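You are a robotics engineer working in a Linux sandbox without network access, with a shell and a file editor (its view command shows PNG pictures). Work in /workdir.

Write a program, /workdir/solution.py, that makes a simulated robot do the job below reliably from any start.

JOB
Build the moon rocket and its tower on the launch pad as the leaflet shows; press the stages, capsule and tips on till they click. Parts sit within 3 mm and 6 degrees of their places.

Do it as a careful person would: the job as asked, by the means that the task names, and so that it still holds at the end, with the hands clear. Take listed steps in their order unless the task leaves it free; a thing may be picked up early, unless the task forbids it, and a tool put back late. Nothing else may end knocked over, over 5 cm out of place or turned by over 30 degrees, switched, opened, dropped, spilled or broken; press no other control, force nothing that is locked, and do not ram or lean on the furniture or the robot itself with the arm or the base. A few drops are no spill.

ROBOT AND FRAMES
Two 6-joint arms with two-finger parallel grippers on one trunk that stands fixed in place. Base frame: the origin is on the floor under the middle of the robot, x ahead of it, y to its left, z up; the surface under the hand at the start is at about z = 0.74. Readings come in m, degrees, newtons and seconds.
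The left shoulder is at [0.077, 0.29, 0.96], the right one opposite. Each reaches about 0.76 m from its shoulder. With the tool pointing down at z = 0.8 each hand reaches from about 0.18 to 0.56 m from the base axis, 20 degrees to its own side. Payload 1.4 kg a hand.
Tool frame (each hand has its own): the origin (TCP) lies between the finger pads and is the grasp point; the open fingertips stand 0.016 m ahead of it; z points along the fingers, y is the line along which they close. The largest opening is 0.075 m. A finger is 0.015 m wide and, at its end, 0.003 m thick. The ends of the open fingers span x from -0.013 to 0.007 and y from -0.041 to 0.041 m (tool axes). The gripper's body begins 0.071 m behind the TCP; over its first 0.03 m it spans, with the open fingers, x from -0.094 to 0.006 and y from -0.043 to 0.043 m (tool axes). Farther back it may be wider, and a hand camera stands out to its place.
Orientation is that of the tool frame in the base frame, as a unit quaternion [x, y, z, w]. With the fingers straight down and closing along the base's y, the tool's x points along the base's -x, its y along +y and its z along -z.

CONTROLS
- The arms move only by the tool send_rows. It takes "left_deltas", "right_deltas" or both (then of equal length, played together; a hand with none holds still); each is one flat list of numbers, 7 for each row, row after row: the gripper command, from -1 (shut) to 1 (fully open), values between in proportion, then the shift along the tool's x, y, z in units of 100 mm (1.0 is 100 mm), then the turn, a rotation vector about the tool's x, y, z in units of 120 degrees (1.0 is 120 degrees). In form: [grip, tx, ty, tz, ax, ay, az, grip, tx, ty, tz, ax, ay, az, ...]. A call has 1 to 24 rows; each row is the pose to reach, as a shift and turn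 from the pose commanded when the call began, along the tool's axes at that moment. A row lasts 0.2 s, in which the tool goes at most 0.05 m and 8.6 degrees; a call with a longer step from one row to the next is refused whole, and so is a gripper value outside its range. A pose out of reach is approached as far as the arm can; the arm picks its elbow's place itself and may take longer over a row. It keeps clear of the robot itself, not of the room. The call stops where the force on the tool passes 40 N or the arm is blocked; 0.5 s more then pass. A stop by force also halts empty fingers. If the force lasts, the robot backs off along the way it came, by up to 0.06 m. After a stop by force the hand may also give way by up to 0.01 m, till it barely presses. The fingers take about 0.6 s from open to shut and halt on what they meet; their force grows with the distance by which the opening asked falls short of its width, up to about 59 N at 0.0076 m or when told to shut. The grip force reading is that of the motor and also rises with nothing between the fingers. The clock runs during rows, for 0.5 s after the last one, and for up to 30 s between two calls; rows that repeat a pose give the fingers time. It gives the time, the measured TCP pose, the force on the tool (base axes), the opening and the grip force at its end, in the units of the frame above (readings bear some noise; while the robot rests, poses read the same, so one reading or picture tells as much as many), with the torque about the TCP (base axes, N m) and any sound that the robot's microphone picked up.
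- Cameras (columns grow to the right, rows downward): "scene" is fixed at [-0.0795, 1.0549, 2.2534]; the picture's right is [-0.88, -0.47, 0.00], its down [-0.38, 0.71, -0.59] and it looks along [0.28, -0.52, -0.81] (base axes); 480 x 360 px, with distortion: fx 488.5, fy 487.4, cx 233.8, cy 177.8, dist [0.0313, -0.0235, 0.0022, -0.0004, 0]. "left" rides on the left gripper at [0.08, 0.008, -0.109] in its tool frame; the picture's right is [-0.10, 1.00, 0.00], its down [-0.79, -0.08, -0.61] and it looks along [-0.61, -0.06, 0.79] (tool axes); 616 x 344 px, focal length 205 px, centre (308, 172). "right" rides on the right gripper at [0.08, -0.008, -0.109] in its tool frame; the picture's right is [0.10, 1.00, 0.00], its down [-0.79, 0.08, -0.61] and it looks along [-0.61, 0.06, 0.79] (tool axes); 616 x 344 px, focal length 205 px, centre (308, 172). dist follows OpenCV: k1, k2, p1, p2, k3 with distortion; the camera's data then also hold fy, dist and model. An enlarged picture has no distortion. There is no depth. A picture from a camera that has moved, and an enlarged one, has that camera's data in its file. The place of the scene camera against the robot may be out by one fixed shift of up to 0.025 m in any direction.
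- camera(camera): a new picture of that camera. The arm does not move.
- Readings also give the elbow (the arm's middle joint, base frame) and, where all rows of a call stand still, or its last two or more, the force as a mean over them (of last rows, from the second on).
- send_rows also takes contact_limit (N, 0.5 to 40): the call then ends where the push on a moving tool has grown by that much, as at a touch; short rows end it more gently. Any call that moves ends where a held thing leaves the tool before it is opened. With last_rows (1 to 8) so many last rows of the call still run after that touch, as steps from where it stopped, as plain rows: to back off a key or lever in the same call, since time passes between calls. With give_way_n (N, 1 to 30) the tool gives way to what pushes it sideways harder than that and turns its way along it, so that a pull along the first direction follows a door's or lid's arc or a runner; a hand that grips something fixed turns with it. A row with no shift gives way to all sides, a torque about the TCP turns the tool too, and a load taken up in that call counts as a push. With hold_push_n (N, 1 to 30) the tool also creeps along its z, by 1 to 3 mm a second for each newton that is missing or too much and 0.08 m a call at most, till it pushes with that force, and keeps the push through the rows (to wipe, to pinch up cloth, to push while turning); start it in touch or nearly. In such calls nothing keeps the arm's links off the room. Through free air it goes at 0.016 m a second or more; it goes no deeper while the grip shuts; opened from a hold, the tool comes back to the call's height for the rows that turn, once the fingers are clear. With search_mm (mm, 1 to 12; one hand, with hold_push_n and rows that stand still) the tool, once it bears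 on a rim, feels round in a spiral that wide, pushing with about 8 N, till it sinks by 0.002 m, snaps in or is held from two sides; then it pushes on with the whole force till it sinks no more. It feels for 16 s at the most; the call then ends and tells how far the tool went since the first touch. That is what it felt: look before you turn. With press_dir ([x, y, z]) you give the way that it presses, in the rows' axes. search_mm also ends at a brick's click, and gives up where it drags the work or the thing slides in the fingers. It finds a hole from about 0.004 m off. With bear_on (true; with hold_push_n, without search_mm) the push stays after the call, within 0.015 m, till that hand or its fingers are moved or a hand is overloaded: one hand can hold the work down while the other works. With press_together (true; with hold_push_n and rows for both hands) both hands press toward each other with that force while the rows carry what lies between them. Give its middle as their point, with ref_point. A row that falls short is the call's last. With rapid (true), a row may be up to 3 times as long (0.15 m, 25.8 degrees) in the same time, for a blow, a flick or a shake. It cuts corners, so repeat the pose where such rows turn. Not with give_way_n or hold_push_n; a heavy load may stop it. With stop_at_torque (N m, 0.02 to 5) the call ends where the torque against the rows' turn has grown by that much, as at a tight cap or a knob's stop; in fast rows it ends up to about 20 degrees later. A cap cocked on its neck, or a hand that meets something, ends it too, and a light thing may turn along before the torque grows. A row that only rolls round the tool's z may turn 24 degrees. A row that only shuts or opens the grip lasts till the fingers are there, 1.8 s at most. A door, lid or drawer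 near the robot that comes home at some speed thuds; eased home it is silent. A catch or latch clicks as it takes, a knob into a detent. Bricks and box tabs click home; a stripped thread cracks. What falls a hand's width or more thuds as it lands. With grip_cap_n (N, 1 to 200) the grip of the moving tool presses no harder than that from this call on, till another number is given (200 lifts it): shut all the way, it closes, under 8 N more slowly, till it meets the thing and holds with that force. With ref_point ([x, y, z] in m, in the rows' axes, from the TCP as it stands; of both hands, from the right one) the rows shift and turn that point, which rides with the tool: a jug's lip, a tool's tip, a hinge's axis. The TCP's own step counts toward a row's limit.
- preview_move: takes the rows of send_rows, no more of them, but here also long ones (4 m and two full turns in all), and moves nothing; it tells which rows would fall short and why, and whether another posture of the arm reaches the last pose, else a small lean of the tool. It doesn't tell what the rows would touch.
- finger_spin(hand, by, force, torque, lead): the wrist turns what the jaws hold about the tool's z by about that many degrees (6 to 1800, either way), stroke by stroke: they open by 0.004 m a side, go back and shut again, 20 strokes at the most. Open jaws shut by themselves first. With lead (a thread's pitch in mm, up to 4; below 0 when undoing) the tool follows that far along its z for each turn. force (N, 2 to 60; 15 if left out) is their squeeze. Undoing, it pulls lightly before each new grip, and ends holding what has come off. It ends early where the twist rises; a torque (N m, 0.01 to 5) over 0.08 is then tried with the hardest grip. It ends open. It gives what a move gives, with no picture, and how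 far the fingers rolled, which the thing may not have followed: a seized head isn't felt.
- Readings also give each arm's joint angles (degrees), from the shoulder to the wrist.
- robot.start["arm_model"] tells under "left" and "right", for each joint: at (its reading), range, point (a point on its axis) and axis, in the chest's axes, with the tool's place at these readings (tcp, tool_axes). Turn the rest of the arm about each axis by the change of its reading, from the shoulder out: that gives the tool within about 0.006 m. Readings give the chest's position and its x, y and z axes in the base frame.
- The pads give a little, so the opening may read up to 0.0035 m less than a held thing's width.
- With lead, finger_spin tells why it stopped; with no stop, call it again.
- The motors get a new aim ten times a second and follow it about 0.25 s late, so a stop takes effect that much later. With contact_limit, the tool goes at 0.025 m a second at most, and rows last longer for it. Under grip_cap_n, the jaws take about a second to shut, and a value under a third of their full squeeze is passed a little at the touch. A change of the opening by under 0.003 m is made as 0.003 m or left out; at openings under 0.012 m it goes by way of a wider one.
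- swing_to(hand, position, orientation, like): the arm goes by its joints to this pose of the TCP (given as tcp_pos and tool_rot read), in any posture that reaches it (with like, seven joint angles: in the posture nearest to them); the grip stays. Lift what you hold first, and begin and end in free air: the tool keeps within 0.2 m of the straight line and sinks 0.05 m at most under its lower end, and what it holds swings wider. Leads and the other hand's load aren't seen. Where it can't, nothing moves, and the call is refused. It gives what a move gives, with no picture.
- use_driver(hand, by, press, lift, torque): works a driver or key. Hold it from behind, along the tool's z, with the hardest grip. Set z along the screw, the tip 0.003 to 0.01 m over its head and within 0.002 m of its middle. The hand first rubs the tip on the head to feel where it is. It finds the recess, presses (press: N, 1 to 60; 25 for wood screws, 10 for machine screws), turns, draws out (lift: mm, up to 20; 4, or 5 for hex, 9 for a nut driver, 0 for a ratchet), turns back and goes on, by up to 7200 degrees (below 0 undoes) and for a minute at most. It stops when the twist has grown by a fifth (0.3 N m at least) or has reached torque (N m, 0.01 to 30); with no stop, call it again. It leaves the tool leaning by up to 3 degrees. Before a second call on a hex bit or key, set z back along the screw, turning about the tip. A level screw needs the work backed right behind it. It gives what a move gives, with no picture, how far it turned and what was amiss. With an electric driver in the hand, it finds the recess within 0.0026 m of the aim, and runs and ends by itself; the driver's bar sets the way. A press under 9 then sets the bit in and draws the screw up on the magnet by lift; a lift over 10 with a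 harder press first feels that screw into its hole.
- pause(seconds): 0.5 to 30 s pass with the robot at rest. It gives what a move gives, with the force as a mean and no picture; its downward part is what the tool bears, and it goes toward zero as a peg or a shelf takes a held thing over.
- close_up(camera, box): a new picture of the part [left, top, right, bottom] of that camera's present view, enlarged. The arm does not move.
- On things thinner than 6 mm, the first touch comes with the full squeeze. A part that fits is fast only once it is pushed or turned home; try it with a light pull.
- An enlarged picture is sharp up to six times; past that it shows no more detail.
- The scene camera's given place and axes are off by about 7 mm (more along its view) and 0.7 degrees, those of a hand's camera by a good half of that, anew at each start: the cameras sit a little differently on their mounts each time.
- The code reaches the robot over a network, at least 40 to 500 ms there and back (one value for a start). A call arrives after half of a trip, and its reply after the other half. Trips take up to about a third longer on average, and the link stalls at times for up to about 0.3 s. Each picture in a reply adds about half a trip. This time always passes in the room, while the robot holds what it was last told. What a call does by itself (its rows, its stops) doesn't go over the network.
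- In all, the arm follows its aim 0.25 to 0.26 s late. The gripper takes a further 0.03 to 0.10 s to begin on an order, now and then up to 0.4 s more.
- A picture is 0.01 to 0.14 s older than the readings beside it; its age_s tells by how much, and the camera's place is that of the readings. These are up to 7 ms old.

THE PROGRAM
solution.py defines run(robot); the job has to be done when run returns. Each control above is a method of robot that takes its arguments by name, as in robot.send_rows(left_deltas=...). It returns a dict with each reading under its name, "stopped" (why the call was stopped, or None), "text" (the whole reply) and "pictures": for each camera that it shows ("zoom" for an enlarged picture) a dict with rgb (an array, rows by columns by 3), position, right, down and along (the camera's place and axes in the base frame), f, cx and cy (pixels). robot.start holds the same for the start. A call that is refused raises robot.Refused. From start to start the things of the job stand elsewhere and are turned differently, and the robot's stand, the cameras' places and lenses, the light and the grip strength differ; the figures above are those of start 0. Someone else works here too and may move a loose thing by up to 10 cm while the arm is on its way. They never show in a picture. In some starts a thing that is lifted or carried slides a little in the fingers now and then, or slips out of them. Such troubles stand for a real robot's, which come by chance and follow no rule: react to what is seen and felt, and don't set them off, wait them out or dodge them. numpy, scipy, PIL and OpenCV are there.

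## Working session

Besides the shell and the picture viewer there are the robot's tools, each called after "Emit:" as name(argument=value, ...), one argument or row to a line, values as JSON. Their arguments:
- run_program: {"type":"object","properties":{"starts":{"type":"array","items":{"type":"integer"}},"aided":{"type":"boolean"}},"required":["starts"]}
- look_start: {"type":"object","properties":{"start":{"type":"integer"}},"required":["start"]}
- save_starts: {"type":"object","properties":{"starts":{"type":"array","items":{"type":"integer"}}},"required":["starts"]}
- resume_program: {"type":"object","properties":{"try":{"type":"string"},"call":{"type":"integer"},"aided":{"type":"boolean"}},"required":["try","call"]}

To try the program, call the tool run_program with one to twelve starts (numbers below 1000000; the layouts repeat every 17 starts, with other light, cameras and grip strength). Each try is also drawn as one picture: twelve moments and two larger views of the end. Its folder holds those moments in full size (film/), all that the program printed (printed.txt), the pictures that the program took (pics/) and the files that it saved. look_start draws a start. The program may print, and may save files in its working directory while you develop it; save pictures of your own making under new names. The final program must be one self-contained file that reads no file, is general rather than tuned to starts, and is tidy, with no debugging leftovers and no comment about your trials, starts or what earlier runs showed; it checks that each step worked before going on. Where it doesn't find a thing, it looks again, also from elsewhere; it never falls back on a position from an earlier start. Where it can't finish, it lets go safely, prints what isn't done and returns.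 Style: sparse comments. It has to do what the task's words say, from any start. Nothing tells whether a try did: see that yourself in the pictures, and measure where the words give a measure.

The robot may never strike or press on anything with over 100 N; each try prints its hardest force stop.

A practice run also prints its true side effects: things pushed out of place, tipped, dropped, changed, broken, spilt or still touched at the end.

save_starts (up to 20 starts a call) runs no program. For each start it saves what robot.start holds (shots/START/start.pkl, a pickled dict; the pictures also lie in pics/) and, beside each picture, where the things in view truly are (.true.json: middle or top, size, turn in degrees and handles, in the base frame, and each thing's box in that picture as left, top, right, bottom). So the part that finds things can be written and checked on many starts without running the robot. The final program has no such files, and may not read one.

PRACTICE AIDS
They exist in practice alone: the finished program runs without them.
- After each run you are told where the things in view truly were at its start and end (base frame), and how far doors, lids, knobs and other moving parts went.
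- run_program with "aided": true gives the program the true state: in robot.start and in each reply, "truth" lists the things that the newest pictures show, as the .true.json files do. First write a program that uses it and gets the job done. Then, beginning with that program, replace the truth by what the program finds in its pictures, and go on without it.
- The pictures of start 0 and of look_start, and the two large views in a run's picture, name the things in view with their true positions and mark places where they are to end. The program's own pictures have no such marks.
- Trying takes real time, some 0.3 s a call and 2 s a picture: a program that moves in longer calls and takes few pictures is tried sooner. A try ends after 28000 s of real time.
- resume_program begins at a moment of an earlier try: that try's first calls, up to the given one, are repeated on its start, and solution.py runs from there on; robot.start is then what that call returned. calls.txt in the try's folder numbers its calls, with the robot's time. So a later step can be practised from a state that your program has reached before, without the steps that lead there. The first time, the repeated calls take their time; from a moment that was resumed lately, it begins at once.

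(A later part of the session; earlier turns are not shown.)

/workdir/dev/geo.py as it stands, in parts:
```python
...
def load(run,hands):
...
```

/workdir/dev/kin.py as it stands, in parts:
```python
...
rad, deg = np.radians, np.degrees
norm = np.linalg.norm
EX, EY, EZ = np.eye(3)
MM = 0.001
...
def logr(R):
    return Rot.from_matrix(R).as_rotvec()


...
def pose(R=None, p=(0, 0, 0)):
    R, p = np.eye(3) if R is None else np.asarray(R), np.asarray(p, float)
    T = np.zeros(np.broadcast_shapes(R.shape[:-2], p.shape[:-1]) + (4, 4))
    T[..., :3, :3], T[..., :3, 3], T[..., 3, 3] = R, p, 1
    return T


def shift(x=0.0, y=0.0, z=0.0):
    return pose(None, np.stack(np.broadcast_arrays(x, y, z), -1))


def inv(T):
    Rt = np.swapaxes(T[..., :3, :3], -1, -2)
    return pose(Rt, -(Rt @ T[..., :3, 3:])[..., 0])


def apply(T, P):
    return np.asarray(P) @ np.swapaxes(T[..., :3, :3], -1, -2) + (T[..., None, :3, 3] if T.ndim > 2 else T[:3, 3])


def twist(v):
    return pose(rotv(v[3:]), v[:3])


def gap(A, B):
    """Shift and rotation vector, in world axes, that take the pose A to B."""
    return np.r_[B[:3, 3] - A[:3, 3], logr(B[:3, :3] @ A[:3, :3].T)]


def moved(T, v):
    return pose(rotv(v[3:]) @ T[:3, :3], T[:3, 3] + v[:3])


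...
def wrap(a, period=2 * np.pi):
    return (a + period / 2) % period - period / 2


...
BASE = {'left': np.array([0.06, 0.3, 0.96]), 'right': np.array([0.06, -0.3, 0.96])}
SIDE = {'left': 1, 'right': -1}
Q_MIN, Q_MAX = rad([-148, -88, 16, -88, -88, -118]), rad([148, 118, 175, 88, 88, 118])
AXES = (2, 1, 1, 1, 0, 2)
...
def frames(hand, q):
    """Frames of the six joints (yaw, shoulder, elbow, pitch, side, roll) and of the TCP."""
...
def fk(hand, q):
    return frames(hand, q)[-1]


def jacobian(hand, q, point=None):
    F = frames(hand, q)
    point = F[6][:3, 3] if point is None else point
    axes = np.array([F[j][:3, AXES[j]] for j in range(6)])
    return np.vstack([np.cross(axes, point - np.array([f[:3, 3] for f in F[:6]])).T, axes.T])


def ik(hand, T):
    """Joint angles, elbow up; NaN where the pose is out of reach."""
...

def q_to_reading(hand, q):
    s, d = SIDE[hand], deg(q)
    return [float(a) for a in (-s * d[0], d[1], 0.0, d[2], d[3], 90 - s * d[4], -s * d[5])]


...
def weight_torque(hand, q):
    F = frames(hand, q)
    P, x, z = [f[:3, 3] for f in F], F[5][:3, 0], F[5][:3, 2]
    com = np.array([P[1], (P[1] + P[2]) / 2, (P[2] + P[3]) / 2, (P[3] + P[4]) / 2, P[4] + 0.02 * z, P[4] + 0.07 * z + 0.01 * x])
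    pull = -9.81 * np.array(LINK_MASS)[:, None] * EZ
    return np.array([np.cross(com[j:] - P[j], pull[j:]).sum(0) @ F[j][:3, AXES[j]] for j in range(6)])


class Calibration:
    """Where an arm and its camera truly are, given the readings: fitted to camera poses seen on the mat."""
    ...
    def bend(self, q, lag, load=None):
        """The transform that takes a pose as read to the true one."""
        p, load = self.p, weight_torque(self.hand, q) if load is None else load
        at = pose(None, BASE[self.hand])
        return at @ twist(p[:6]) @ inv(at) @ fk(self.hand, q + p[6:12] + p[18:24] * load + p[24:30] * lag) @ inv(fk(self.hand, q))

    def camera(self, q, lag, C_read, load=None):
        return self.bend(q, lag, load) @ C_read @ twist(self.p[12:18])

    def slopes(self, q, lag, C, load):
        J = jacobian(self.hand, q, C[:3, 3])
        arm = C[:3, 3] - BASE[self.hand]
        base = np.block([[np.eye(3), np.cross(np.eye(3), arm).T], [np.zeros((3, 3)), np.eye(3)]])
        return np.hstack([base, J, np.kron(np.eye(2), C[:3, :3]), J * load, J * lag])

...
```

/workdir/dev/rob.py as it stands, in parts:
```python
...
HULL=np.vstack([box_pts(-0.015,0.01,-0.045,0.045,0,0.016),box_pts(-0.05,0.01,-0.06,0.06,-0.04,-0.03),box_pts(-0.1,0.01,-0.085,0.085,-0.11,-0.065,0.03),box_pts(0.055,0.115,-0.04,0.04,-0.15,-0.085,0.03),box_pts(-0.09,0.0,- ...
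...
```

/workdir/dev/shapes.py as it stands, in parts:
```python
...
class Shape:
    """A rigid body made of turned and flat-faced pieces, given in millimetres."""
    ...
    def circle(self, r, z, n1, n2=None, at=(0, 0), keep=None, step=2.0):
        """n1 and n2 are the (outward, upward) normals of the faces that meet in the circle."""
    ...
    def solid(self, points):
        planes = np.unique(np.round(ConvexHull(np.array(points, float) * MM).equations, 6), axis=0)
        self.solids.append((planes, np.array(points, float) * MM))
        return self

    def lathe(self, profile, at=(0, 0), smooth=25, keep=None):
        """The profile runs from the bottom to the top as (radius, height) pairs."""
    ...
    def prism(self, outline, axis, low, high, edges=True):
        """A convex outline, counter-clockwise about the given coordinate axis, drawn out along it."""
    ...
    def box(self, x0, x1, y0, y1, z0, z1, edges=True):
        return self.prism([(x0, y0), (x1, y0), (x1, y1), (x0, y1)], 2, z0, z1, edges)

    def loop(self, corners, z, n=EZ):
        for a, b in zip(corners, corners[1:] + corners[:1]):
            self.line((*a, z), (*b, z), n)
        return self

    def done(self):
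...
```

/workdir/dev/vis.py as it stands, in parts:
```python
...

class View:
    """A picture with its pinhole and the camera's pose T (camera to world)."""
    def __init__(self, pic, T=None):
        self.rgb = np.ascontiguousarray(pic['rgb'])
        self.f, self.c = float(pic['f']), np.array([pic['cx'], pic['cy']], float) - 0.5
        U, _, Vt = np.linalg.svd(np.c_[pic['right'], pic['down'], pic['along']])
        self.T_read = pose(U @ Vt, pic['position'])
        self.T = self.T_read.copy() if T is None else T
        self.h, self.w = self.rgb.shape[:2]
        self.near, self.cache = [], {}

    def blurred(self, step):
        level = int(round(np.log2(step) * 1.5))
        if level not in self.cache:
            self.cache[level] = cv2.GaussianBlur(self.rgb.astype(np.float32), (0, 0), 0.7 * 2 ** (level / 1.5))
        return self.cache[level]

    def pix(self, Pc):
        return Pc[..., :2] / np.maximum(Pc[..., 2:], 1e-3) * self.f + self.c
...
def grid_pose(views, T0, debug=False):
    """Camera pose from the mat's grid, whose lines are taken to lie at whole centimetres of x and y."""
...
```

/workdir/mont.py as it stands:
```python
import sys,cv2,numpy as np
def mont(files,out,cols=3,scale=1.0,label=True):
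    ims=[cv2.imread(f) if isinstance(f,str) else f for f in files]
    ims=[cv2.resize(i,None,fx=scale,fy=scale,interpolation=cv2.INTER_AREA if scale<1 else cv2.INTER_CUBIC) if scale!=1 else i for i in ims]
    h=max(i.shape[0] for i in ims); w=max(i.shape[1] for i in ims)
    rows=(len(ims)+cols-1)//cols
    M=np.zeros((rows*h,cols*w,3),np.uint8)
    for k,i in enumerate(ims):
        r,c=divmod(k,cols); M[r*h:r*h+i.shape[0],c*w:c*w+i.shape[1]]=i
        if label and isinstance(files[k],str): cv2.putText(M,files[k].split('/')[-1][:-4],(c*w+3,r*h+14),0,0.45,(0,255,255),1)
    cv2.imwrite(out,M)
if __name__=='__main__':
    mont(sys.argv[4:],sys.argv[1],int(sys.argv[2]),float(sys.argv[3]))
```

```bash
cd /workdir/dev; cat > t4.py <<'E'
from tools import *
from rob import *
L=pickle.load(open('../runs/011_start1/log.pkl','rb')); cal=L[0]['cal']; h='right'
def joints(r,h):
    T=tcp(r,h); q=ik(h,T); s=SIDE[h]; a=r[h+'_joint angles']
    qr=rad([-s*a[0],a[1],a[3],a[4],s*(90-a[5]),-s*a[6]])
    J=jacobian(h,q); W=np.r_[[1/0.00006]*3,[1/0.0012]*3]
    A=np.vstack([J*W[:,None],np.eye(6)/0.0006]); b=np.r_[np.zeros(6),(qr-q)/0.0006]
    return q+np.linalg.lstsq(A,b,rcond=None)[0]
X=np.mean([inv(tcp(x['r'],h))@View(x['pics'][0]).T_read for x in L[1:28]],0)
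q0=None
for x in L[1:]:
    v=View(x['pics'][0]); q=joints(x['r'],h); c=ik(h,x['cmd'][h]); C=cal.camera(q,np.zeros(6),fk(h,q)@X)
    o=grid_pose([v],C); e=np.linalg.solve(jacobian(h,q,C[:3,3]),gap(C,o[0])) if o else np.zeros(6)
    if x['tag']=='s':
        if q0 is None: q0=q
        print(deg(q-q0),deg(e),'%.2f'%o[1]['share'],(gap(fk(h,q)@X,v.T_read)*1000).round(1))
    else:
        F=np.r_[x['r'].get(h+'_mean force',x['r'][h+'_contact_force']),x['r'][h+'_ft_torque']]
        T=cal.bend(q,np.zeros(6))@fk(h,q); tau=-jacobian(h,q).T@F
        print('%.0f'%(x['d']*1000),(apply(T,[0,0,0.016])*1000).round(1),F[:3].round(1),deg(c-q),tau,(gap(C,o[0])[:3]*1000).round(1),deg(gap(C,o[0])[3:]).round(1),'%.1f'%o[1]['share'])
E
python t4.py
```

```text
[0. 0. 0. 0. 0. 0.] [ 0.1  -0.08  0.05  0.05 -0.02 -0.03] 0.97 [0.1 0.1 0.  1.3 0.4 0.7]
[ 0.12  0.02  0.38 -0.04 -0.04 -0.09] [-0.02 -0.11  0.12  0.02  0.    0.06] 0.96 [-0.1 -0.2  0.1 -0.8  0.8 -1.5]
[ 0.14  0.27  0.41  0.17  0.02 -0.01] [-0.05 -0.08  0.08  0.01 -0.05 -0.03] 0.96 [-0.2 -0.1  0.2 -0.8  0.8  0.7]
[0.17 0.71 0.43 0.46 0.01 0.  ] [-0.07 -0.11  0.12 -0.14 -0.03 -0.03] 0.97 [ 0.1  0.2 -0.2  0.3 -0.6  1.2]
[ 0.15  0.94  0.5   0.56  0.03 -0.  ] [-0.05 -0.1   0.09 -0.11 -0.05 -0.03] 0.96 [ 0.2  0.3 -0.4  0.1 -0.5  1.1]
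[0.24 1.41 0.51 0.81 0.4  0.31] [-0.13 -0.04  0.07 -0.15 -0.08  0.04] 0.96 [-0.3 -0.  -0.1 -0.1  1.  -0.7]
[0.27 1.65 0.64 0.91 0.69 0.4 ] [-0.14 -0.08  0.1  -0.23 -0.09 -0.05] 0.96 [ 0.1  0.1 -0.1  0.3 -0.9  0.8]
[0.23 1.65 0.63 0.8  0.61 0.39] [-0.08 -0.07  0.1  -0.12  0.01 -0.02] 0.96 [ 0.  -0.1 -0.  -0.2 -0.6  0.7]
[0.19 1.63 0.64 0.83 0.62 0.39] [-0.03 -0.05  0.09 -0.14  0.01 -0.01] 0.96 [ 0.1  0.  -0.1  0.  -0.9  0.6]
[0.08 1.62 0.62 0.69 0.48 0.32] [ 0.07 -0.03  0.08 -0.07  0.06  0.05] 0.96 [ 0.  -0.1 -0.1  0.1 -0.8 -1.3]
[0.18 1.63 0.59 0.58 0.48 0.11] [-0.04 -0.06  0.14 -0.06  0.05 -0.02] 0.96 [ 0.3 -0.7 -0.  -0.1 -0.7 -1.6]
[-0.03  1.57  0.52  0.38  0.51  0.1 ] [ 0.18  0.01  0.1  -0.05  0.03  0.01] 0.96 [ 0.1 -0.1 -0.1  0.3 -0.4  0.8]
[-0.08  1.6   0.11  0.34  0.07 -0.38] [ 0.21 -0.03  0.09 -0.02  0.14  0.08] 0.96 [-0.1  0.1  0.1 -0.9 -1.   0.2]
[-0.3   1.62 -0.26  0.36 -0.22 -0.41] [ 0.21 -0.07  0.16 -0.05  0.09  0.02] 0.96 [-0.1  0.2  0.3  0.  -2.6  0.3]
[-0.29  1.47 -0.3   0.15 -0.13 -0.41] [ 0.18 -0.08  0.19 -0.04 -0.01  0.01] 0.97 [-0.2  0.1  0.2  0.6 -0.5  0.6]
[-0.33  1.04 -0.4  -0.22 -0.43 -0.77] [ 0.17  0.01  0.15  0.03 -0.01  0.1 ] 0.97 [-0.1 -0.  -0.2  0.2  0.8 -0.7]
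[-0.42  0.87 -0.43 -0.28 -0.82 -0.7 ] [ 0.18 -0.05  0.17  0.02  0.02  0.02] 0.96 [0.  0.  0.1 0.2 0.2 0.7]
[-0.32  0.81 -0.4  -0.52 -0.7  -0.67] [ 0.08 -0.02  0.14  0.01 -0.08 -0.  ] 0.97 [ 0.1 -0.1 -0.   0.5  0.2 -0.2]
[-0.37  0.84 -0.41 -0.44 -0.74 -0.68] [ 0.12 -0.07  0.17 -0.07 -0.05  0.  ] 0.97 [ 0.1 -0.  -0.   0.3 -0.2  0.1]
[-0.33  0.83 -0.39 -0.42 -0.79 -0.71] [ 0.09 -0.05  0.14 -0.05  0.01  0.04] 0.97 [ 0.   0.1  0.1 -0.3  0.1 -0.2]
[-0.17  0.84 -0.38 -0.2  -0.62 -0.67] [-0.07 -0.04  0.1  -0.07 -0.06 -0.  ] 0.97 [ 0.1 -0.3 -0.   0.1  0.3 -0.8]
[-0.11  0.87 -0.34 -0.   -0.61 -0.5 ] [-0.13 -0.09  0.14 -0.04 -0.06 -0.03] 0.96 [-0.1 -0.4  0.1 -0.5  1.1 -0.8]
[-0.06  0.86 -0.08  0.09 -0.22 -0.17] [-0.18 -0.07  0.15 -0.11 -0.07 -0.03] 0.96 [-0.3  0.  -0.2 -0.5  1.3  0.5]
[-0.13  0.89  0.    0.22 -0.22 -0.18] [-0.09 -0.07  0.11 -0.11 -0.05 -0.01] 0.97 [-0.1  0.3 -0.1  0.1  0.4  0.7]
[-0.01  0.94  0.7   0.17  0.12 -0.11] [-0.14 -0.12  0.09 -0.04 -0.06 -0.06] 0.96 [-0.   0.2  0.1  0.4 -0.3  1. ]
[0.15 1.2  0.72 0.44 0.41 0.1 ] [-0.18 -0.13  0.1  -0.17 -0.06 -0.01] 0.96 [-0.1  0.1  0.1  0.7 -1.  -0.5]
[0.22 1.82 0.84 0.84 0.66 0.13] [-0.17 -0.13  0.12 -0.18 -0.12 -0.04] 0.96 [-0.3 -0.1  0.1  0.6 -0.6 -0.1]
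0 [ 373.8 -160.9  757.5] [-0.3 -0.8  0.2] [ 0.37  0.7   0.41 -0.5  -0.21 -0.27] [ 0.2  -0.09 -0.27 -0.2  -0.13  0.  ] [-0.8 -1.5  0.1] [-0.   0.  -0.2] 0.9
4 [ 374.  -160.7  753.6] [ 0.4 -0.3  1. ] [ 0.36  0.71  0.45 -0.52 -0.2  -0.27] [ 0.17  0.32  0.22  0.01 -0.11  0.01] [-0.7 -1.4  0.3] [-0.   0.  -0.2] 0.9
9 [ 373.2 -161.2  747.7] [-0.3 -0.3  0.5] [ 0.37  0.62  0.34 -0.51 -0.2  -0.27] [ 0.06  0.03 -0.14 -0.16 -0.02 -0.02] [-0.7 -1.3  0.5] [-0.  -0.  -0.1] 0.9
14 [ 373.4 -160.7  746.6] [ 0.4 -0.5  4.3] [ 0.29  1.23  0.41 -1.07 -0.21 -0.27] [ 0.25  1.33  0.69 -0.13 -0.24 -0.  ] [-0.7 -1.5  0.7] [-0.  -0.  -0.2] 0.9
19 [ 373.5 -160.8  746.3] [-0.9 -0.3  7.1] [ 0.31  1.94  0.56 -1.94 -0.21 -0.26] [-0.03  2.09  0.8  -0.38 -0.26 -0.04] [-0.8 -1.4  1. ] [-0.1 -0.1 -0.2] 0.9
24 [ 373.4 -160.8  746.1] [-2.  -0.3 10.7] [ 0.27  2.69  0.65 -2.79 -0.31 -0.28] [-0.16  3.07  1.01 -0.68 -0.29 -0.11] [-0.7 -1.5  1.1] [-0.  -0.  -0.2] 0.9
29 [ 373.4 -160.9  745.8] [-2.9  0.  13.6] [ 0.28  3.42  0.76 -3.64 -0.3  -0.27] [-0.36  3.9   1.25 -0.89 -0.29 -0.16] [-0.8 -1.3  1.5] [-0.  -0.1 -0.2] 0.9
34 [ 373.7 -161.1  745.4] [-3.1 -0.7 16.9] [ 0.12  4.11  0.85 -4.43 -0.71 -0.28] [-0.22  4.9   1.62 -1.02 -0.34 -0.1 ] [-1.  -0.9  1.9] [-0.1 -0.1 -0.1] 0.9
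39 [ 373.7 -161.1  745.1] [-4.3 -0.7 20.4] [-0.02  4.82  0.93 -5.28 -0.99 -0.37] [-0.4   5.86  1.81 -1.31 -0.41 -0.17] [-0.9 -0.9  2.3] [-0.1 -0.1 -0.1] 0.9
44 [ 373.9 -161.5  744.9] [-4.6 -0.6 22.8] [-0.01  5.38  1.32 -6.49 -1.11 -0.46] [-0.47  6.58  2.07 -1.46 -0.44 -0.16] [-1.1 -0.4  2.6] [-0.2 -0.1  0.1] 0.9
49 [ 374.  -161.7  744.5] [-5.4 -0.5 25.5] [-0.12  6.05  1.41 -7.33 -1.4  -0.55] [-0.6   7.35  2.29 -1.64 -0.48 -0.21] [-1.2 -0.4  3. ] [-0.1 -0.1  0. ] 0.9
54 [ 374.2 -161.9  744.2] [-5.8 -0.2 29.9] [-0.19  6.58  1.81 -8.57 -1.61 -0.64] [-0.76  8.77  2.93 -1.78 -0.57 -0.22] [-1.3 -0.1  3.4] [-0.2 -0.2  0.1] 0.9
0 [ 379.1 -156.6  757.1] [-0.1 -0.5  0.9] [-0.06  0.56  0.17 -0.28 -0.21  0.57] [ 0.13  0.22  0.08  0.02 -0.03  0.01] [-1.7  0.4  0.3] [-0.2  0.   0.1] 0.9
4 [ 379.3 -156.9  753.1] [-0.1  0.3  1.2] [-0.02  0.58  0.22 -0.42 -0.24  0.58] [-0.09  0.38  0.28  0.14  0.1  -0.05] [-1.8  0.5  0.2] [-0.2  0.1  0.1] 0.9
9 [ 379.2 -156.2  748.8] [-0.4 -0.9  2.8] [-0.13  0.77  0.06 -0.28 -0.22  0.45] [0.19 0.73 0.31 0.12 0.02 0.  ] [-1.5  0.2  0.1] [-0.2  0.  -0.1] 0.9
14 [ 379.2 -156.4  748.3] [-2.7 -3.   9.4] [ 0.07  1.88  0.02 -1.26  0.09  0.47] [ 0.54  2.24  0.44  0.16  0.1  -0.01] [-1.5  0.3  0.6] [-0.1  0.  -0. ] 0.9
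19 [ 379.  -155.5  747.7] [-6.5 -6.  16.2] [ 0.23  2.88  0.08 -2.32  0.71  0.44] [ 0.89  3.52 -0.06 -0.09  0.34  0.  ] [-1.3 -0.5  1.1] [-0.1  0.  -0.2] 0.9
24 [ 379.2 -155.8  746.8] [-10.1 -10.1  24.6] [ 0.88  3.73  0.01 -3.05  1.86  0.48] [ 1.66  5.22 -0.37 -0.25  0.4   0.02] [-1.4 -0.6  1.9] [ 0.2  0.  -0.1] 0.9
```

```bash
cd /workdir/dev; mkdir -p old; mv t?.py old/; cp kin.py vis.py shapes.py old/; cat > t1.py <<'E'
from tools import *
rng=np.random.default_rng(0)
XC={'left':twist([0.07961, 0.00873, -0.11015, -0.49625, -0.54758, 1.60199]),'right':twist([0.08015, -0.00744, -0.10958, -0.5335, -0.48356, 1.41457])}
from rob import HULL
for h,(y0,y1) in (('left',(0.0,0.7)),('right',(-0.47,0.15))):
    G=np.stack(np.meshgrid(np.arange(0.22,0.75,0.03),np.arange(y0,y1,0.03),[0.76]),-1).reshape(-1,3)
    M=np.stack(np.meshgrid(np.arange(0.35,0.55,0.02),np.arange(-0.2,0.42,0.02),[0.748]),-1).reshape(-1,3)
    q=rad(np.round(rng.uniform([-50,-25,60,10,-35,-105],[50,35,130,80,35,105],(60000,6))/5)*5)
    T=fk(h,q); P=apply(T,HULL); ok=(P[...,2].min(1)>0.975)&(P[...,0].max(1)<0.56)&(P[...,0].min(1)>0.17)&(T[:,2,3]<1.05)&(P[...,1].min(1)>-0.5)&((P[...,1]*SIDE[h]).min(1)>-0.1)
    q,T=q[ok],T[ok]; C=T@XC[h]
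    def qual(G):
        c=apply(inv(C),G); uv=c[...,:2]/np.maximum(c[...,2:],1e-3)*205+[308,172]; d=norm(c,axis=-1)
        vis=(uv[...,0]>35)&(uv[...,0]<580)&(uv[...,1]>5)&(uv[...,1]<270)&(uv[...,1]<165+1.3*np.abs(uv[...,0]-308))
        steep=(C[:,2,3][:,None]-0.76)/d
        return vis*np.clip(0.33/d,0,1.2)**1.5*steep
    Q=qual(G); Mq=qual(M).mean(1); good=Mq>0.3; q,T,C,Q=q[good],T[good],C[good],Q[good]
    cal=Calibration(h); idx=rng.permutation(len(q))[:1500]; q,T,C,Q=q[idx],T[idx],C[idx],Q[idx]
    S=np.array([cal.slopes(q[i],np.zeros(6),C[i],weight_torque(h,q[i]))/cal.NOISE[:,None]*cal.SPREAD for i in range(len(q))]); I=np.einsum('nij,nik->njk',S,S)
    sel=list(range(5))
    for rep in range(4):
        for k in range(5):
            rest=sel[:k]+sel[k+1:]
            cover=(1-np.exp(-(Q[rest].sum(0)+Q)/1.0)).mean(1)-0.5*np.exp(-(Q[rest].sum(0)+Q)/0.3).mean(1)
            info=np.linalg.slogdet(np.eye(30)+I[rest].sum(0)+I)[1]
            sel[k]=np.argmax(cover*100+info)
    sel.sort(key=lambda i:q[i,0]*SIDE[h]); print(h,deg(q[sel]).round().astype(int).tolist()); print(T[sel,:3,3],C[sel,:3,3]); print((Q[sel].sum(0)).reshape(-1,18)[::3,::2].round(1))
E
python t1.py
```

```text
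left [[-40, 20, 80, 80, -30, 105], [-20, -15, 110, 55, 0, -80], [15, 0, 100, 70, -10, 35], [30, 25, 80, 75, 35, -100], [30, 25, 80, 75, 35, -100]]
[[0.42 0.15 1.03]
 [0.34 0.15 1.04]
 [0.31 0.42 1.  ]
 [0.46 0.38 1.01]
 [0.46 0.38 1.01]] [[0.45 0.14 1.16]
 [0.24 0.1  1.13]
 [0.23 0.43 1.11]
 [0.47 0.38 1.14]
 [0.47 0.38 1.14]]
[[0.5 0.9 1.5 1.5 0.9 1.3 1.1 1.  0.8]
 [0.7 1.1 1.9 2.6 2.5 2.3 1.3 1.1 0.8]
 [2.2 2.3 3.  3.  2.9 2.7 2.4 1.9 0.3]
 [2.8 3.  3.2 3.2 3.1 2.9 2.6 1.5 1.2]
 [2.8 3.  3.1 3.2 3.1 2.9 2.2 1.5 1.1]
 [1.7 1.6 1.6 1.5 2.8 2.7 2.  1.8 1.3]
 [0.5 1.4 1.3 1.2 1.1 1.9 1.8 1.5 1.2]
 [0.4 0.4 1.  1.  0.9 1.6 1.4 1.1 1. ]]
right [[45, -5, 115, 20, 10, 100], [35, 30, 70, 80, 25, -95], [15, 20, 75, 80, 10, -30], [10, 5, 95, 75, -15, 10], [5, -5, 115, 60, -35, 100]]
[[ 0.36  0.02  1.04]
 [ 0.46 -0.16  1.  ]
 [ 0.4  -0.26  1.01]
 [ 0.32 -0.2   1.  ]
 [ 0.33 -0.14  1.01]] [[ 0.24  0.04  1.11]
 [ 0.48 -0.17  1.13]
 [ 0.34 -0.31  1.12]
 [ 0.23 -0.24  1.1 ]
 [ 0.32 -0.14  1.15]]
[[0.3 0.4 0.9 0.9 0.4 0.9 0.8 0.6 0.5]
 [0.4 1.2 1.2 2.  1.8 1.7 1.1 0.9 0.6]
 [1.1 1.4 2.3 2.6 2.4 2.7 2.3 1.3 1.1]
 [1.9 3.  2.8 2.7 3.2 2.8 2.5 2.1 1.5]
 [1.8 2.2 2.8 2.6 3.1 2.8 1.6 1.4 1.5]
 [1.1 1.8 2.5 3.  2.8 2.5 1.8 1.5 1.1]
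 [1.3 1.3 2.2 2.5 2.3 2.1 1.6 1.3 1.1]]
```

```bash
cd /workdir/dev; python - <<'E'
s=open('kin.py').read()
s=s[:s.index("def q_to_reading")]+'''def read_joints(reply, hand):
    """Joint angles from the joint readings and the finer TCP reading together."""
    s, a = SIDE[hand], reply[hand + '_joint angles']
    q = rad([-s * a[0], a[1], a[3], a[4], s * (90 - a[5]), -s * a[6]])
    T = pose(Rot.from_quat(reply[hand + '_tool_rot']).as_matrix(), reply[hand + '_tcp_pos'])
    weight = np.repeat([10.0, 0.5], 3)
    A = np.vstack([jacobian(hand, q) * weight[:, None], np.eye(6)])
    return q + np.linalg.lstsq(A, np.r_[gap(fk(hand, q), T) * weight, np.zeros(6)], rcond=None)[0]


LINK_MASS = np.array([0, 1.47, 0.98, 0.47, 0.4, 0.8])
PLAY = rad([0.19, 0.04, 0.04, 0.08, 0.06, 0.03])
MOUNT = {'left': twist([0.0796, 0.0087, -0.1102, -0.4963, -0.5476, 1.602]),
         'right': twist([0.0802, -0.0074, -0.1096, -0.5335, -0.4836, 1.4146])}


def weight_torque(hand, q):
    F = frames(hand, q)
    P = np.stack([f[..., :3, 3] for f in F[:6]], -2)
    axes = np.stack([f[..., :3, k] for f, k in zip(F, AXES)], -2)
    centres = (P + np.roll(P, -1, -2)) / 2
    centres[..., 4, :] = P[..., 4, :] + 0.02 * F[5][..., :3, 2]
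    centres[..., 5, :] = P[..., 4, :] + 0.07 * F[5][..., :3, 2] + 0.01 * F[5][..., :3, 0]
    beyond = np.triu(np.ones((6, 6))) * LINK_MASS
    lever = beyond @ centres - beyond.sum(1)[:, None] * P
    return 9.81 * (lever[..., 0] * axes[..., 1] - lever[..., 1] * axes[..., 0])


class Calibration:
    """Where an arm's camera truly is, given the readings; fitted to camera poses seen on the mat's grid.

    The unknowns: shift and turn of the arm's base, joint offsets, camera mount, sag under weight, play."""
    MEAN = np.r_[0, 0, -0.003, 0, rad(-0.8), 0, np.zeros(12), rad([0, 0.045, 0.05, 0.33, 0.75, 0.5]), -0.85 * PLAY]
    SPREAD = np.r_[0.02, 0.006, 0.004, rad([0.3, 0.6, 2.5]), rad([0.01, 0.5, 0.5, 2.2, 1.8, 1.8]), [0.004] * 3,
                   rad([0.5, 0.7, 0.7]), rad([0.001, 0.01, 0.03, 0.08, 0.15, 0.4]), rad([0.05, 0.02, 0.02, 0.02, 0.03, 0.02])]
    NOISE = np.r_[0.0004, 0.0005, 0.0004, rad([0.07, 0.07, 0.09])]

    def __init__(self, hand):
        self.hand, self.seen = hand, []
        self.mean, self.p, self.cov = self.MEAN.copy(), self.MEAN.copy(), np.diag(self.SPREAD ** 2)

    def base(self):
        return shift(*BASE[self.hand]) @ twist(self.p[:6]) @ shift(*-BASE[self.hand])

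    def mount(self):
        return MOUNT[self.hand] @ twist(self.p[12:18])

    def bend(self, q, play=0):
        return self.p[6:12] + self.p[18:24] * weight_torque(self.hand, q) + self.p[24:30] * play

    def camera(self, q, play=0):
        return self.base() @ fk(self.hand, q + self.bend(q, play)) @ self.mount()

    def slopes(self, q, play, C):
        J = jacobian(self.hand, q, C[:3, 3])
        base = np.eye(6)
        base[:3, 3:] = np.cross(np.eye(3), C[:3, 3] - BASE[self.hand]).T
        return np.hstack([base, J, np.kron(np.eye(2), C[:3, :3]), J * weight_torque(self.hand, q), J * play])

    def doubt(self, q):
        """How far, in m, what the camera sees at 0.2 m may be misplaced; the shift of the whole grid aside."""
        J = self.slopes(q, 0, self.camera(q))
        return norm(np.sqrt(np.diag(J @ self.cov @ J.T)) * np.repeat([1, 0.2], 3))

    def fit(self):
        for with_y in (0, 0, 1, 1) if len(self.seen) < 8 else (1, 1):
            H = np.diag(self.SPREAD ** -2.0)
            g = H @ (self.mean - self.p)
            rows = []
            for q, play, seen, x_period in self.seen:
                C = self.camera(q, play)
                rows.append((gap(C, seen), self.slopes(q, play, C), x_period))
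            centre = np.angle(sum(np.exp(2j * np.pi * e[1] / 0.01) for e, _, _ in rows)) / (2 * np.pi) * 0.01
            for e, J, x_period in rows:
                e[0], e[1] = wrap(e[0], x_period), wrap(e[1] - centre, 0.01) + centre
                w = self.NOISE ** -2.0 * np.r_[1, with_y, 1, 1, 1, 1]
                if len(rows) > 7:
                    w = w / np.sqrt(1 + (e / self.NOISE / 4) ** 2)
                H += (J.T * w) @ J
                g += J.T @ (w * e)
            self.cov = np.linalg.inv(H)
            self.p = self.p + self.cov @ g
'''
open('kin.py','w').write(s)
s=open('vis.py').read()
a=s.index('class View'); b=s.index('    def blurred')
s=s[:a]+'''
class View:
    """A picture with its pinhole, the camera's pose T and the bodies near the lens that hide things."""

    def __init__(self, picture, T):
        self.rgb, self.T = np.ascontiguousarray(picture['rgb']), T
        self.f, self.c = float(picture['f']), np.array([picture['cx'], picture['cy']], float) - 0.5
        self.h, self.w = self.rgb.shape[:2]
        self.near, self.cache = [], {}

'''+s[b:]
open('vis.py','w').write(s)
E
cat > arm.py <<'E'
from parts import *

STIFFNESS = np.array([80.0, 80, 80, 10.5, 10.5, 10.5])
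DRAG = rad([[-0.2, -0.85, -0.3, -0.35, -0.35, -0.4], [0.2, 0.5, 0.25, 0.35, 0.35, 0.4]])
OPEN = 0.075
WIDTH, HEIGHT, FOCAL = 616, 344, 205


class Arm:
    """One arm, driven in joint space; q is where the joints are, aim where they are told to be."""

    def __init__(self, robot, hand):
        self.robot, self.hand = robot, hand
        self.cal, self.eye = Calibration(hand), MOUNT[hand]
        self.q = read_joints(robot.start, hand)
        self.aim, self.play = self.q.copy(), np.zeros(6)
        self.opening = self.width = robot.start[hand + '_width']
        self.force, self.clicks, self.stopped = np.zeros(3), 0, None
        self.held, self.hold = None, None

    def tool(self, q=None):
        """The true pose of the TCP, now or at the given joint readings."""
        return (self.cal.camera(self.q, self.play) if q is None else self.cal.camera(q)) @ inv(self.eye)

    def joints(self, T):
        """Joint readings that bring the TCP to the true pose T."""
        q = ik(self.hand, inv(self.cal.base()) @ T @ (self.eye @ inv(self.cal.mount())))
        return q - self.cal.bend(q - self.cal.bend(q))

    def take(self, reply, path=()):
        for q in (*path, read_joints(reply, self.hand)):
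            self.play = np.clip(self.play + (q - self.q) / PLAY, -1, 1)
            self.q = q
        self.width = reply[self.hand + '_width']
        self.force = np.array(reply.get(self.hand + '_mean force', reply[self.hand + '_contact_force']))
        self.clicks += 'click' in reply['text'].lower()
        self.stopped = reply['stopped']

    def send(self, aims, opening=None, **options):
        """One row for each set of joint angles. False if the robot stopped on the way."""
        self.opening = self.opening if opening is None else float(np.clip(opening, 0, OPEN))
        aims = np.clip(aims, Q_MIN, Q_MAX)
        for chunk in np.array_split(aims, (len(aims) + 23) // 24):
            D = inv(fk(self.hand, self.aim)) @ fk(self.hand, chunk)
            rows = np.c_[np.full(len(D), 2 * self.opening / OPEN - 1), D[:, :3, 3] / 0.1, deg(logr(D[:, :3, :3])) / 120]
            reply = self.robot.send_rows(**{self.hand + '_deltas': rows.ravel().tolist()}, **options)
            far = np.abs(chunk[-1] - self.aim).max() > rad(4) and norm(reply[self.hand + '_contact_force']) < 5
            self.take(reply, chunk[:-1] + read_joints(reply, self.hand) - chunk[-1] if far and not reply['stopped'] else ())
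            self.aim = self.q.copy() if self.stopped else chunk[-1]
            if self.stopped:
                return False
        return True

    def follow(self, path, speed=0.04, opening=None, **options):
        """Along a polyline of joint angles, at so many m a row, easing in and out and allowing for friction."""
        nodes = np.vstack([self.q, path])
        dense = np.vstack([nodes[:1]] + [np.linspace(a, b, 13)[1:] for a, b in zip(nodes, nodes[1:])])
        T = fk(self.hand, dense)
        step = inv(T[:-1]) @ T[1:]
        length = np.maximum(norm(step[:, :3, 3], axis=1), norm(logr(step[:, :3, :3]), axis=1) * 0.04 / rad(7))
        along = np.r_[0, np.cumsum(length + 1e-9)]
        count = int(np.ceil(along[-1] / speed + 2))
        k = np.arange(count)
        pace = np.minimum(1, np.minimum((k + 0.7) / 2, (count - k - 0.5) / 2.5))
        at = np.cumsum(pace) / pace.sum() * along[-1]
        qs = np.stack([np.interp(at, along, column) for column in dense.T], 1)
        lead, aims = self.aim - self.q, []
        for a, b in zip(np.vstack([self.q, qs]), qs):
            wanted = np.where(b > a, DRAG[1], DRAG[0])
            lead = lead + (wanted - lead) * np.minimum(1, np.abs(b - a) / rad(0.05))
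            aims.append(b + lead)
        return self.send(self.spaced(aims), opening, **options)

    def spaced(self, aims):
        """The same aims, with rows put in where a step would be too long."""
        out = [self.aim]
        for aim in aims:
            step = gap(fk(self.hand, out[-1]), fk(self.hand, aim))
            n = int(max(norm(step[:3]) / 0.047, norm(step[3:]) / rad(8.1)) + 1)
            out += list(np.linspace(out[-1], aim, n + 1)[1:])
        return np.array(out[1:])

    def line(self, T, speed=0.02, opening=None, **options):
        A = self.tool()
        step = gap(A, T)
        count = int(norm(step[:3]) / 0.015) + 1
        path = self.joints(np.array([moved(A, step * k / count) for k in range(1, count + 1)]))
        return not np.isnan(path).any() and self.follow(path + self.slack(path[-1]), speed, opening, **options)

    def slack(self, q):
        """What a joint has to go beyond q for its link to get there."""
        return -self.cal.p[24:30] * np.sign(q - self.q)

    def grip(self, opening, rows=2):
        return self.send([self.aim] * rows, opening)

    def picture(self, centre=(WIDTH / 2, HEIGHT / 2), zoom=1.0):
        if zoom < 1.05:
            picture = self.robot.camera(camera=self.hand)['pictures'][self.hand]
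        else:
            half = np.array([WIDTH, HEIGHT]) / zoom / 2
            centre = np.clip(centre, half, (WIDTH, HEIGHT) - half)
            picture = self.robot.close_up(camera=self.hand, box=[*(centre - half).tolist(), *(centre + half).tolist()])['pictures']['zoom']
        view = View(picture, self.cal.camera(self.q, self.play))
        view.near = [(gripper_shape(self.width), view.T @ inv(self.eye), -0.0015)]
        return view

    def pixels(self, P, C=None):
        P = apply(inv(self.cal.camera(self.q, self.play) if C is None else C), P)
        return P[..., :2] / np.maximum(P[..., 2:], 0.01) * FOCAL + (WIDTH / 2, HEIGHT / 2)

    def look(self, P, margin=8, most=6.0):
        """The most enlarged picture that holds the points."""
        uv = np.clip(self.pixels(P), 0, (WIDTH, HEIGHT))
        low, high = uv.min(0) - margin, uv.max(0) + margin
        return self.picture((low + high) / 2, min(most, *((WIDTH, HEIGHT) / (high - low))))
E
cat > parts.py <<'E'
from shapes import *
from functools import lru_cache

UPWARD, DOWNWARD, OUTWARD = (0, 1), (0, -1), (1, 0)
PINS = [(x, y) for x in (-36, 36) for y in (-17, 17)]
SOCKET = (78, 50)


def square(x, y, half):
    return [(x - half, y - half), (x + half, y - half), (x + half, y + half), (x - half, y + half)]


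def peg(radius, foot, top, chamfer):
    return [(radius, foot), (radius, top - chamfer), (radius - chamfer, top)]


def pad_shape():
    s = Shape().box(-99.4, 99.4, -74.7, 74.7, -15.4, 0).box(-11, 11, -5.1, 5.1, 0, 10.5).circle(28.1, 0, UPWARD)
    for at in PINS:
        s.lathe([(4, 0), (4, 11.4)], at)
    for y in (-66, 66):
        s.line((-99, y, 0), (99, y, 0), EZ)
    return s.prism(square(*SOCKET, 15.85), 2, 0, 13.6).loop(square(*SOCKET, 11.4), 13.6)


def tail_shape():
    def whole(P):
        return (np.abs(P[:, 0]) > 2.3) | (P[:, 2] < 18)
    s = Shape().lathe([(22, 0), (22, 48)], keep=whole).circle(22, 8, OUTWARD).circle(19.9, 48, UPWARD, keep=whole)
    for y in (-1, 1):
        for x in (-2.25, 2.25):
            s.line((x, y * 21.9, 18), (x, y * 21.9, 48), y * EY).line((x, y * 21.9, 48), (x, y * 19, 48), EZ, step=0.6)
        s.line((-2.25, y * 21.9, 18), (2.25, y * 21.9, 18), y * EY, step=1)
    return s


def fin_shape():
    s = Shape().prism([(-13.1, 0), (26, 0), (26, 22.7), (-1.6, 55), (-13.1, 55)], 0, -2, 2)
    s.lathe([(4, 18), (4, 35)], (0, -22), keep=lambda P: P[:, 1] < -18.6).box(-2, 2, -19, -13, 18, 35, False)
    for x in (-1, 1):
        for z, n in ((18, -EZ), (35, EZ)):
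            s.line((2 * x, -18.5, z), (2 * x, -13.1, z), x * EX, n, step=1)
    return s


def booster_shape():
    s = Shape()
    for y in (-17, 17):
        s.lathe([(11, 0), (7.5, 12), (12.5, 12), (12.5, 122), *peg(6, 122, 137, 1.5)], (0, y))
    return s.box(-2.5, 2.5, -5, 5, 30, 40, False).box(-2.5, 2.5, -5, 5, 92, 102, False)


def first_shape():
    s = Shape().lathe([(17.2, 0), (18.8, 1.6), (18.8, 10), (22, 10), (22, 84), *peg(12, 84, 110, 2)])
    return s.circle(22, 30.5, OUTWARD).circle(22, 37, OUTWARD)


def yoke_shape():
    s = Shape().lathe([(22, 0), (22, 14)]).circle(13.8, 14, UPWARD).circle(13.8, 0, DOWNWARD)
    for at in PINS:
        s.lathe([(12.5, 0), (12.5, 4)], at).circle(7.7, 4, UPWARD, at=at).circle(7.7, 0, DOWNWARD, at=at)
    return s


def tip_shape():
    return Shape().lathe([(12.5, 0), (12.5, 13), (10.7, 21.2), (7, 29), (1.2, 35)]).circle(7.2, 0, DOWNWARD)


def second_shape():
    s = Shape().lathe([(22, 0), (22, 14), (17.5, 26), (17.5, 46), *peg(8, 46, 55, 1)])
    return s.circle(17.5, 34, OUTWARD).circle(17.5, 38, OUTWARD).circle(13.2, 0, DOWNWARD)


def capsule_shape():
    return Shape().lathe([(17.5, 0), (17.5, 11), (7.5, 27), *peg(3.5, 27, 34, 1)])


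def spike_shape():
    return Shape().lathe([(7.5, 0), (7.5, 16), (4, 21), (1, 31)], smooth=30)


def tower_shape():
    return Shape().box(-11, 11, -11, 11, 0, 170)


FIN_STAND = Shape().box(-8.7, -2.9, -7.8, 26, 0, 10.2).box(2.9, 8.7, -7.8, 26, 0, 10.2).done()
TOWER_STAND = Shape().box(-16, 16, -16, 16, 0, 13.5).done()

FINGER_OUTER = [(5.4, 2.9, 16), (6, 7.7, -12.5), (5.9, 25.5, -55)]
FINGER_INNER = [(5.4, 1.2, 16), (-7.6, 1.2, 20.3), (-24.1, 1.2, 0), (-36.7, 1.5, -20), (-59.2, 4.2, -35)]


@lru_cache(8)
def gripper_shape(width):
    """The fingers as their own camera sees them, and the body behind them."""
    s = Shape().box(-95, 9, -width / MM / 2 - 30, width / MM / 2 + 30, -110, -60, False)
    for side in (-1, 1):
        outer, inner = ((np.array(line) + (0, width / MM / 2, 0)) * (1, side, 1) for line in (FINGER_OUTER, FINGER_INNER))
        for line in (outer, inner):
            for a, b in zip(line, line[1:]):
                s.line(a, b, EX, step=1.5 if a[2] > -5 else 3)
        face = np.c_[np.full(3, 6), np.full(3, side * width / MM / 2), outer[:, 2]]
        s.solid([*outer[:2], *face[:2], *inner[:3], (-30, side * width / MM / 2, -12)])
        s.solid([*outer[1:], *face[1:], *inner[2:], (-90, side * width / MM / 2, -62), outer[2] - (0, 0, 12)])
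    return s.done()
E
cat > ../solution.py <<'E'
import sys,pickle
sys.path.insert(0,'/workdir/dev')
from arm import *
SURVEY={'left':[[-40, 20, 80, 80, -30, 105], [-20, -15, 110, 55, 0, -80], [30, 25, 80, 75, 35, -100], [15, 0, 100, 70, -10, 35], [45, 5, 100, 45, 15, 80]],
 'right':[[45, -5, 115, 20, 10, 100], [5, -5, 115, 60, -35, 100], [10, 5, 95, 75, -15, 10], [15, 20, 75, 80, 10, -30], [35, 30, 70, 80, 25, -95]]}
PARK={'left':rad([50,-20,115,50,0,0]),'right':rad([-12,-25,120,55,0,0])}
def run(robot):
    A={h:Arm(robot,h) for h in BASE}; log=[]
    A['right'].follow([PARK['right']])
    for h,a in A.items():
        for q in SURVEY[h]:
            a.follow([rad(q)])
            vs=[a.picture((u,v),2.2) for v in (78,200) for u in (173,443)]
            for v in vs: v.near=[]
            log.append(dict(h=h,q=a.q,play=a.play,aim=a.aim,width=a.width,views=vs,stop=a.stopped))
        a.follow([PARK[h]])
    pickle.dump(log,open('log.pkl','wb'))
    r=robot.camera(camera='left'); open('keys.txt','w').write(str(list(r))+r['text'])
E
python - <<'E'
import sys; sys.path.insert(0,'/workdir')
from solution import *
from scipy.spatial.transform import Rotation
def box_pts(x0,x1,y0,y1,z0,z1,step=0.02):
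    ax=[np.linspace(a,b,max(2,int(np.ceil((b-a)/step))+1)) for a,b in((x0,x1),(y0,y1),(z0,z1))]
    return np.stack(np.meshgrid(*ax),-1).reshape(-1,3)
HULL=np.vstack([box_pts(-0.015,0.01,-0.045,0.045,0,0.016),box_pts(-0.05,0.01,-0.06,0.06,-0.04,-0.03),box_pts(-0.1,0.01,-0.085,0.085,-0.11,-0.065,0.03),box_pts(0.055,0.115,-0.04,0.04,-0.15,-0.085,0.03),box_pts(-0.09,0.0,-0.05,0.05,-0.25,-0.13,0.04)])
for s in (0,5):
 st=pickle.load(open(f'../shots/{s}/start.pkl','rb'))
 for h in BASE:
    q0=read_joints(st,h); path=[q0]+([PARK[h]] if h=='right' else [])+list(rad(SURVEY[h]))+[PARK[h]]
    P=apply(fk(h,np.vstack([np.linspace(a,b,20) for a,b in zip(path,path[1:])])),HULL); print(h,deg(q0).round(1),P.min((0,1)).round(3),P.max((0,1)).round(3))
gripper_shape(0.075)
E
```

```text
left [-30.2  14.1  85.9  79.7   0.6 -30. ] [ 0.089 -0.026  0.962] [0.535 0.682 1.294]
right [27.1  9.3 87.2 83.3 -0.4 26.9] [ 0.115 -0.444  0.964] [0.535 0.097 1.287]
left [ 32.5   5.1 101.5  73.3  -0.7  32.3] [ 0.089 -0.026  0.954] [0.535 0.682 1.294]
right [30.9 15.1 89.5 75.1  0.5 30.6] [ 0.115 -0.444  0.954] [0.535 0.097 1.287]
```

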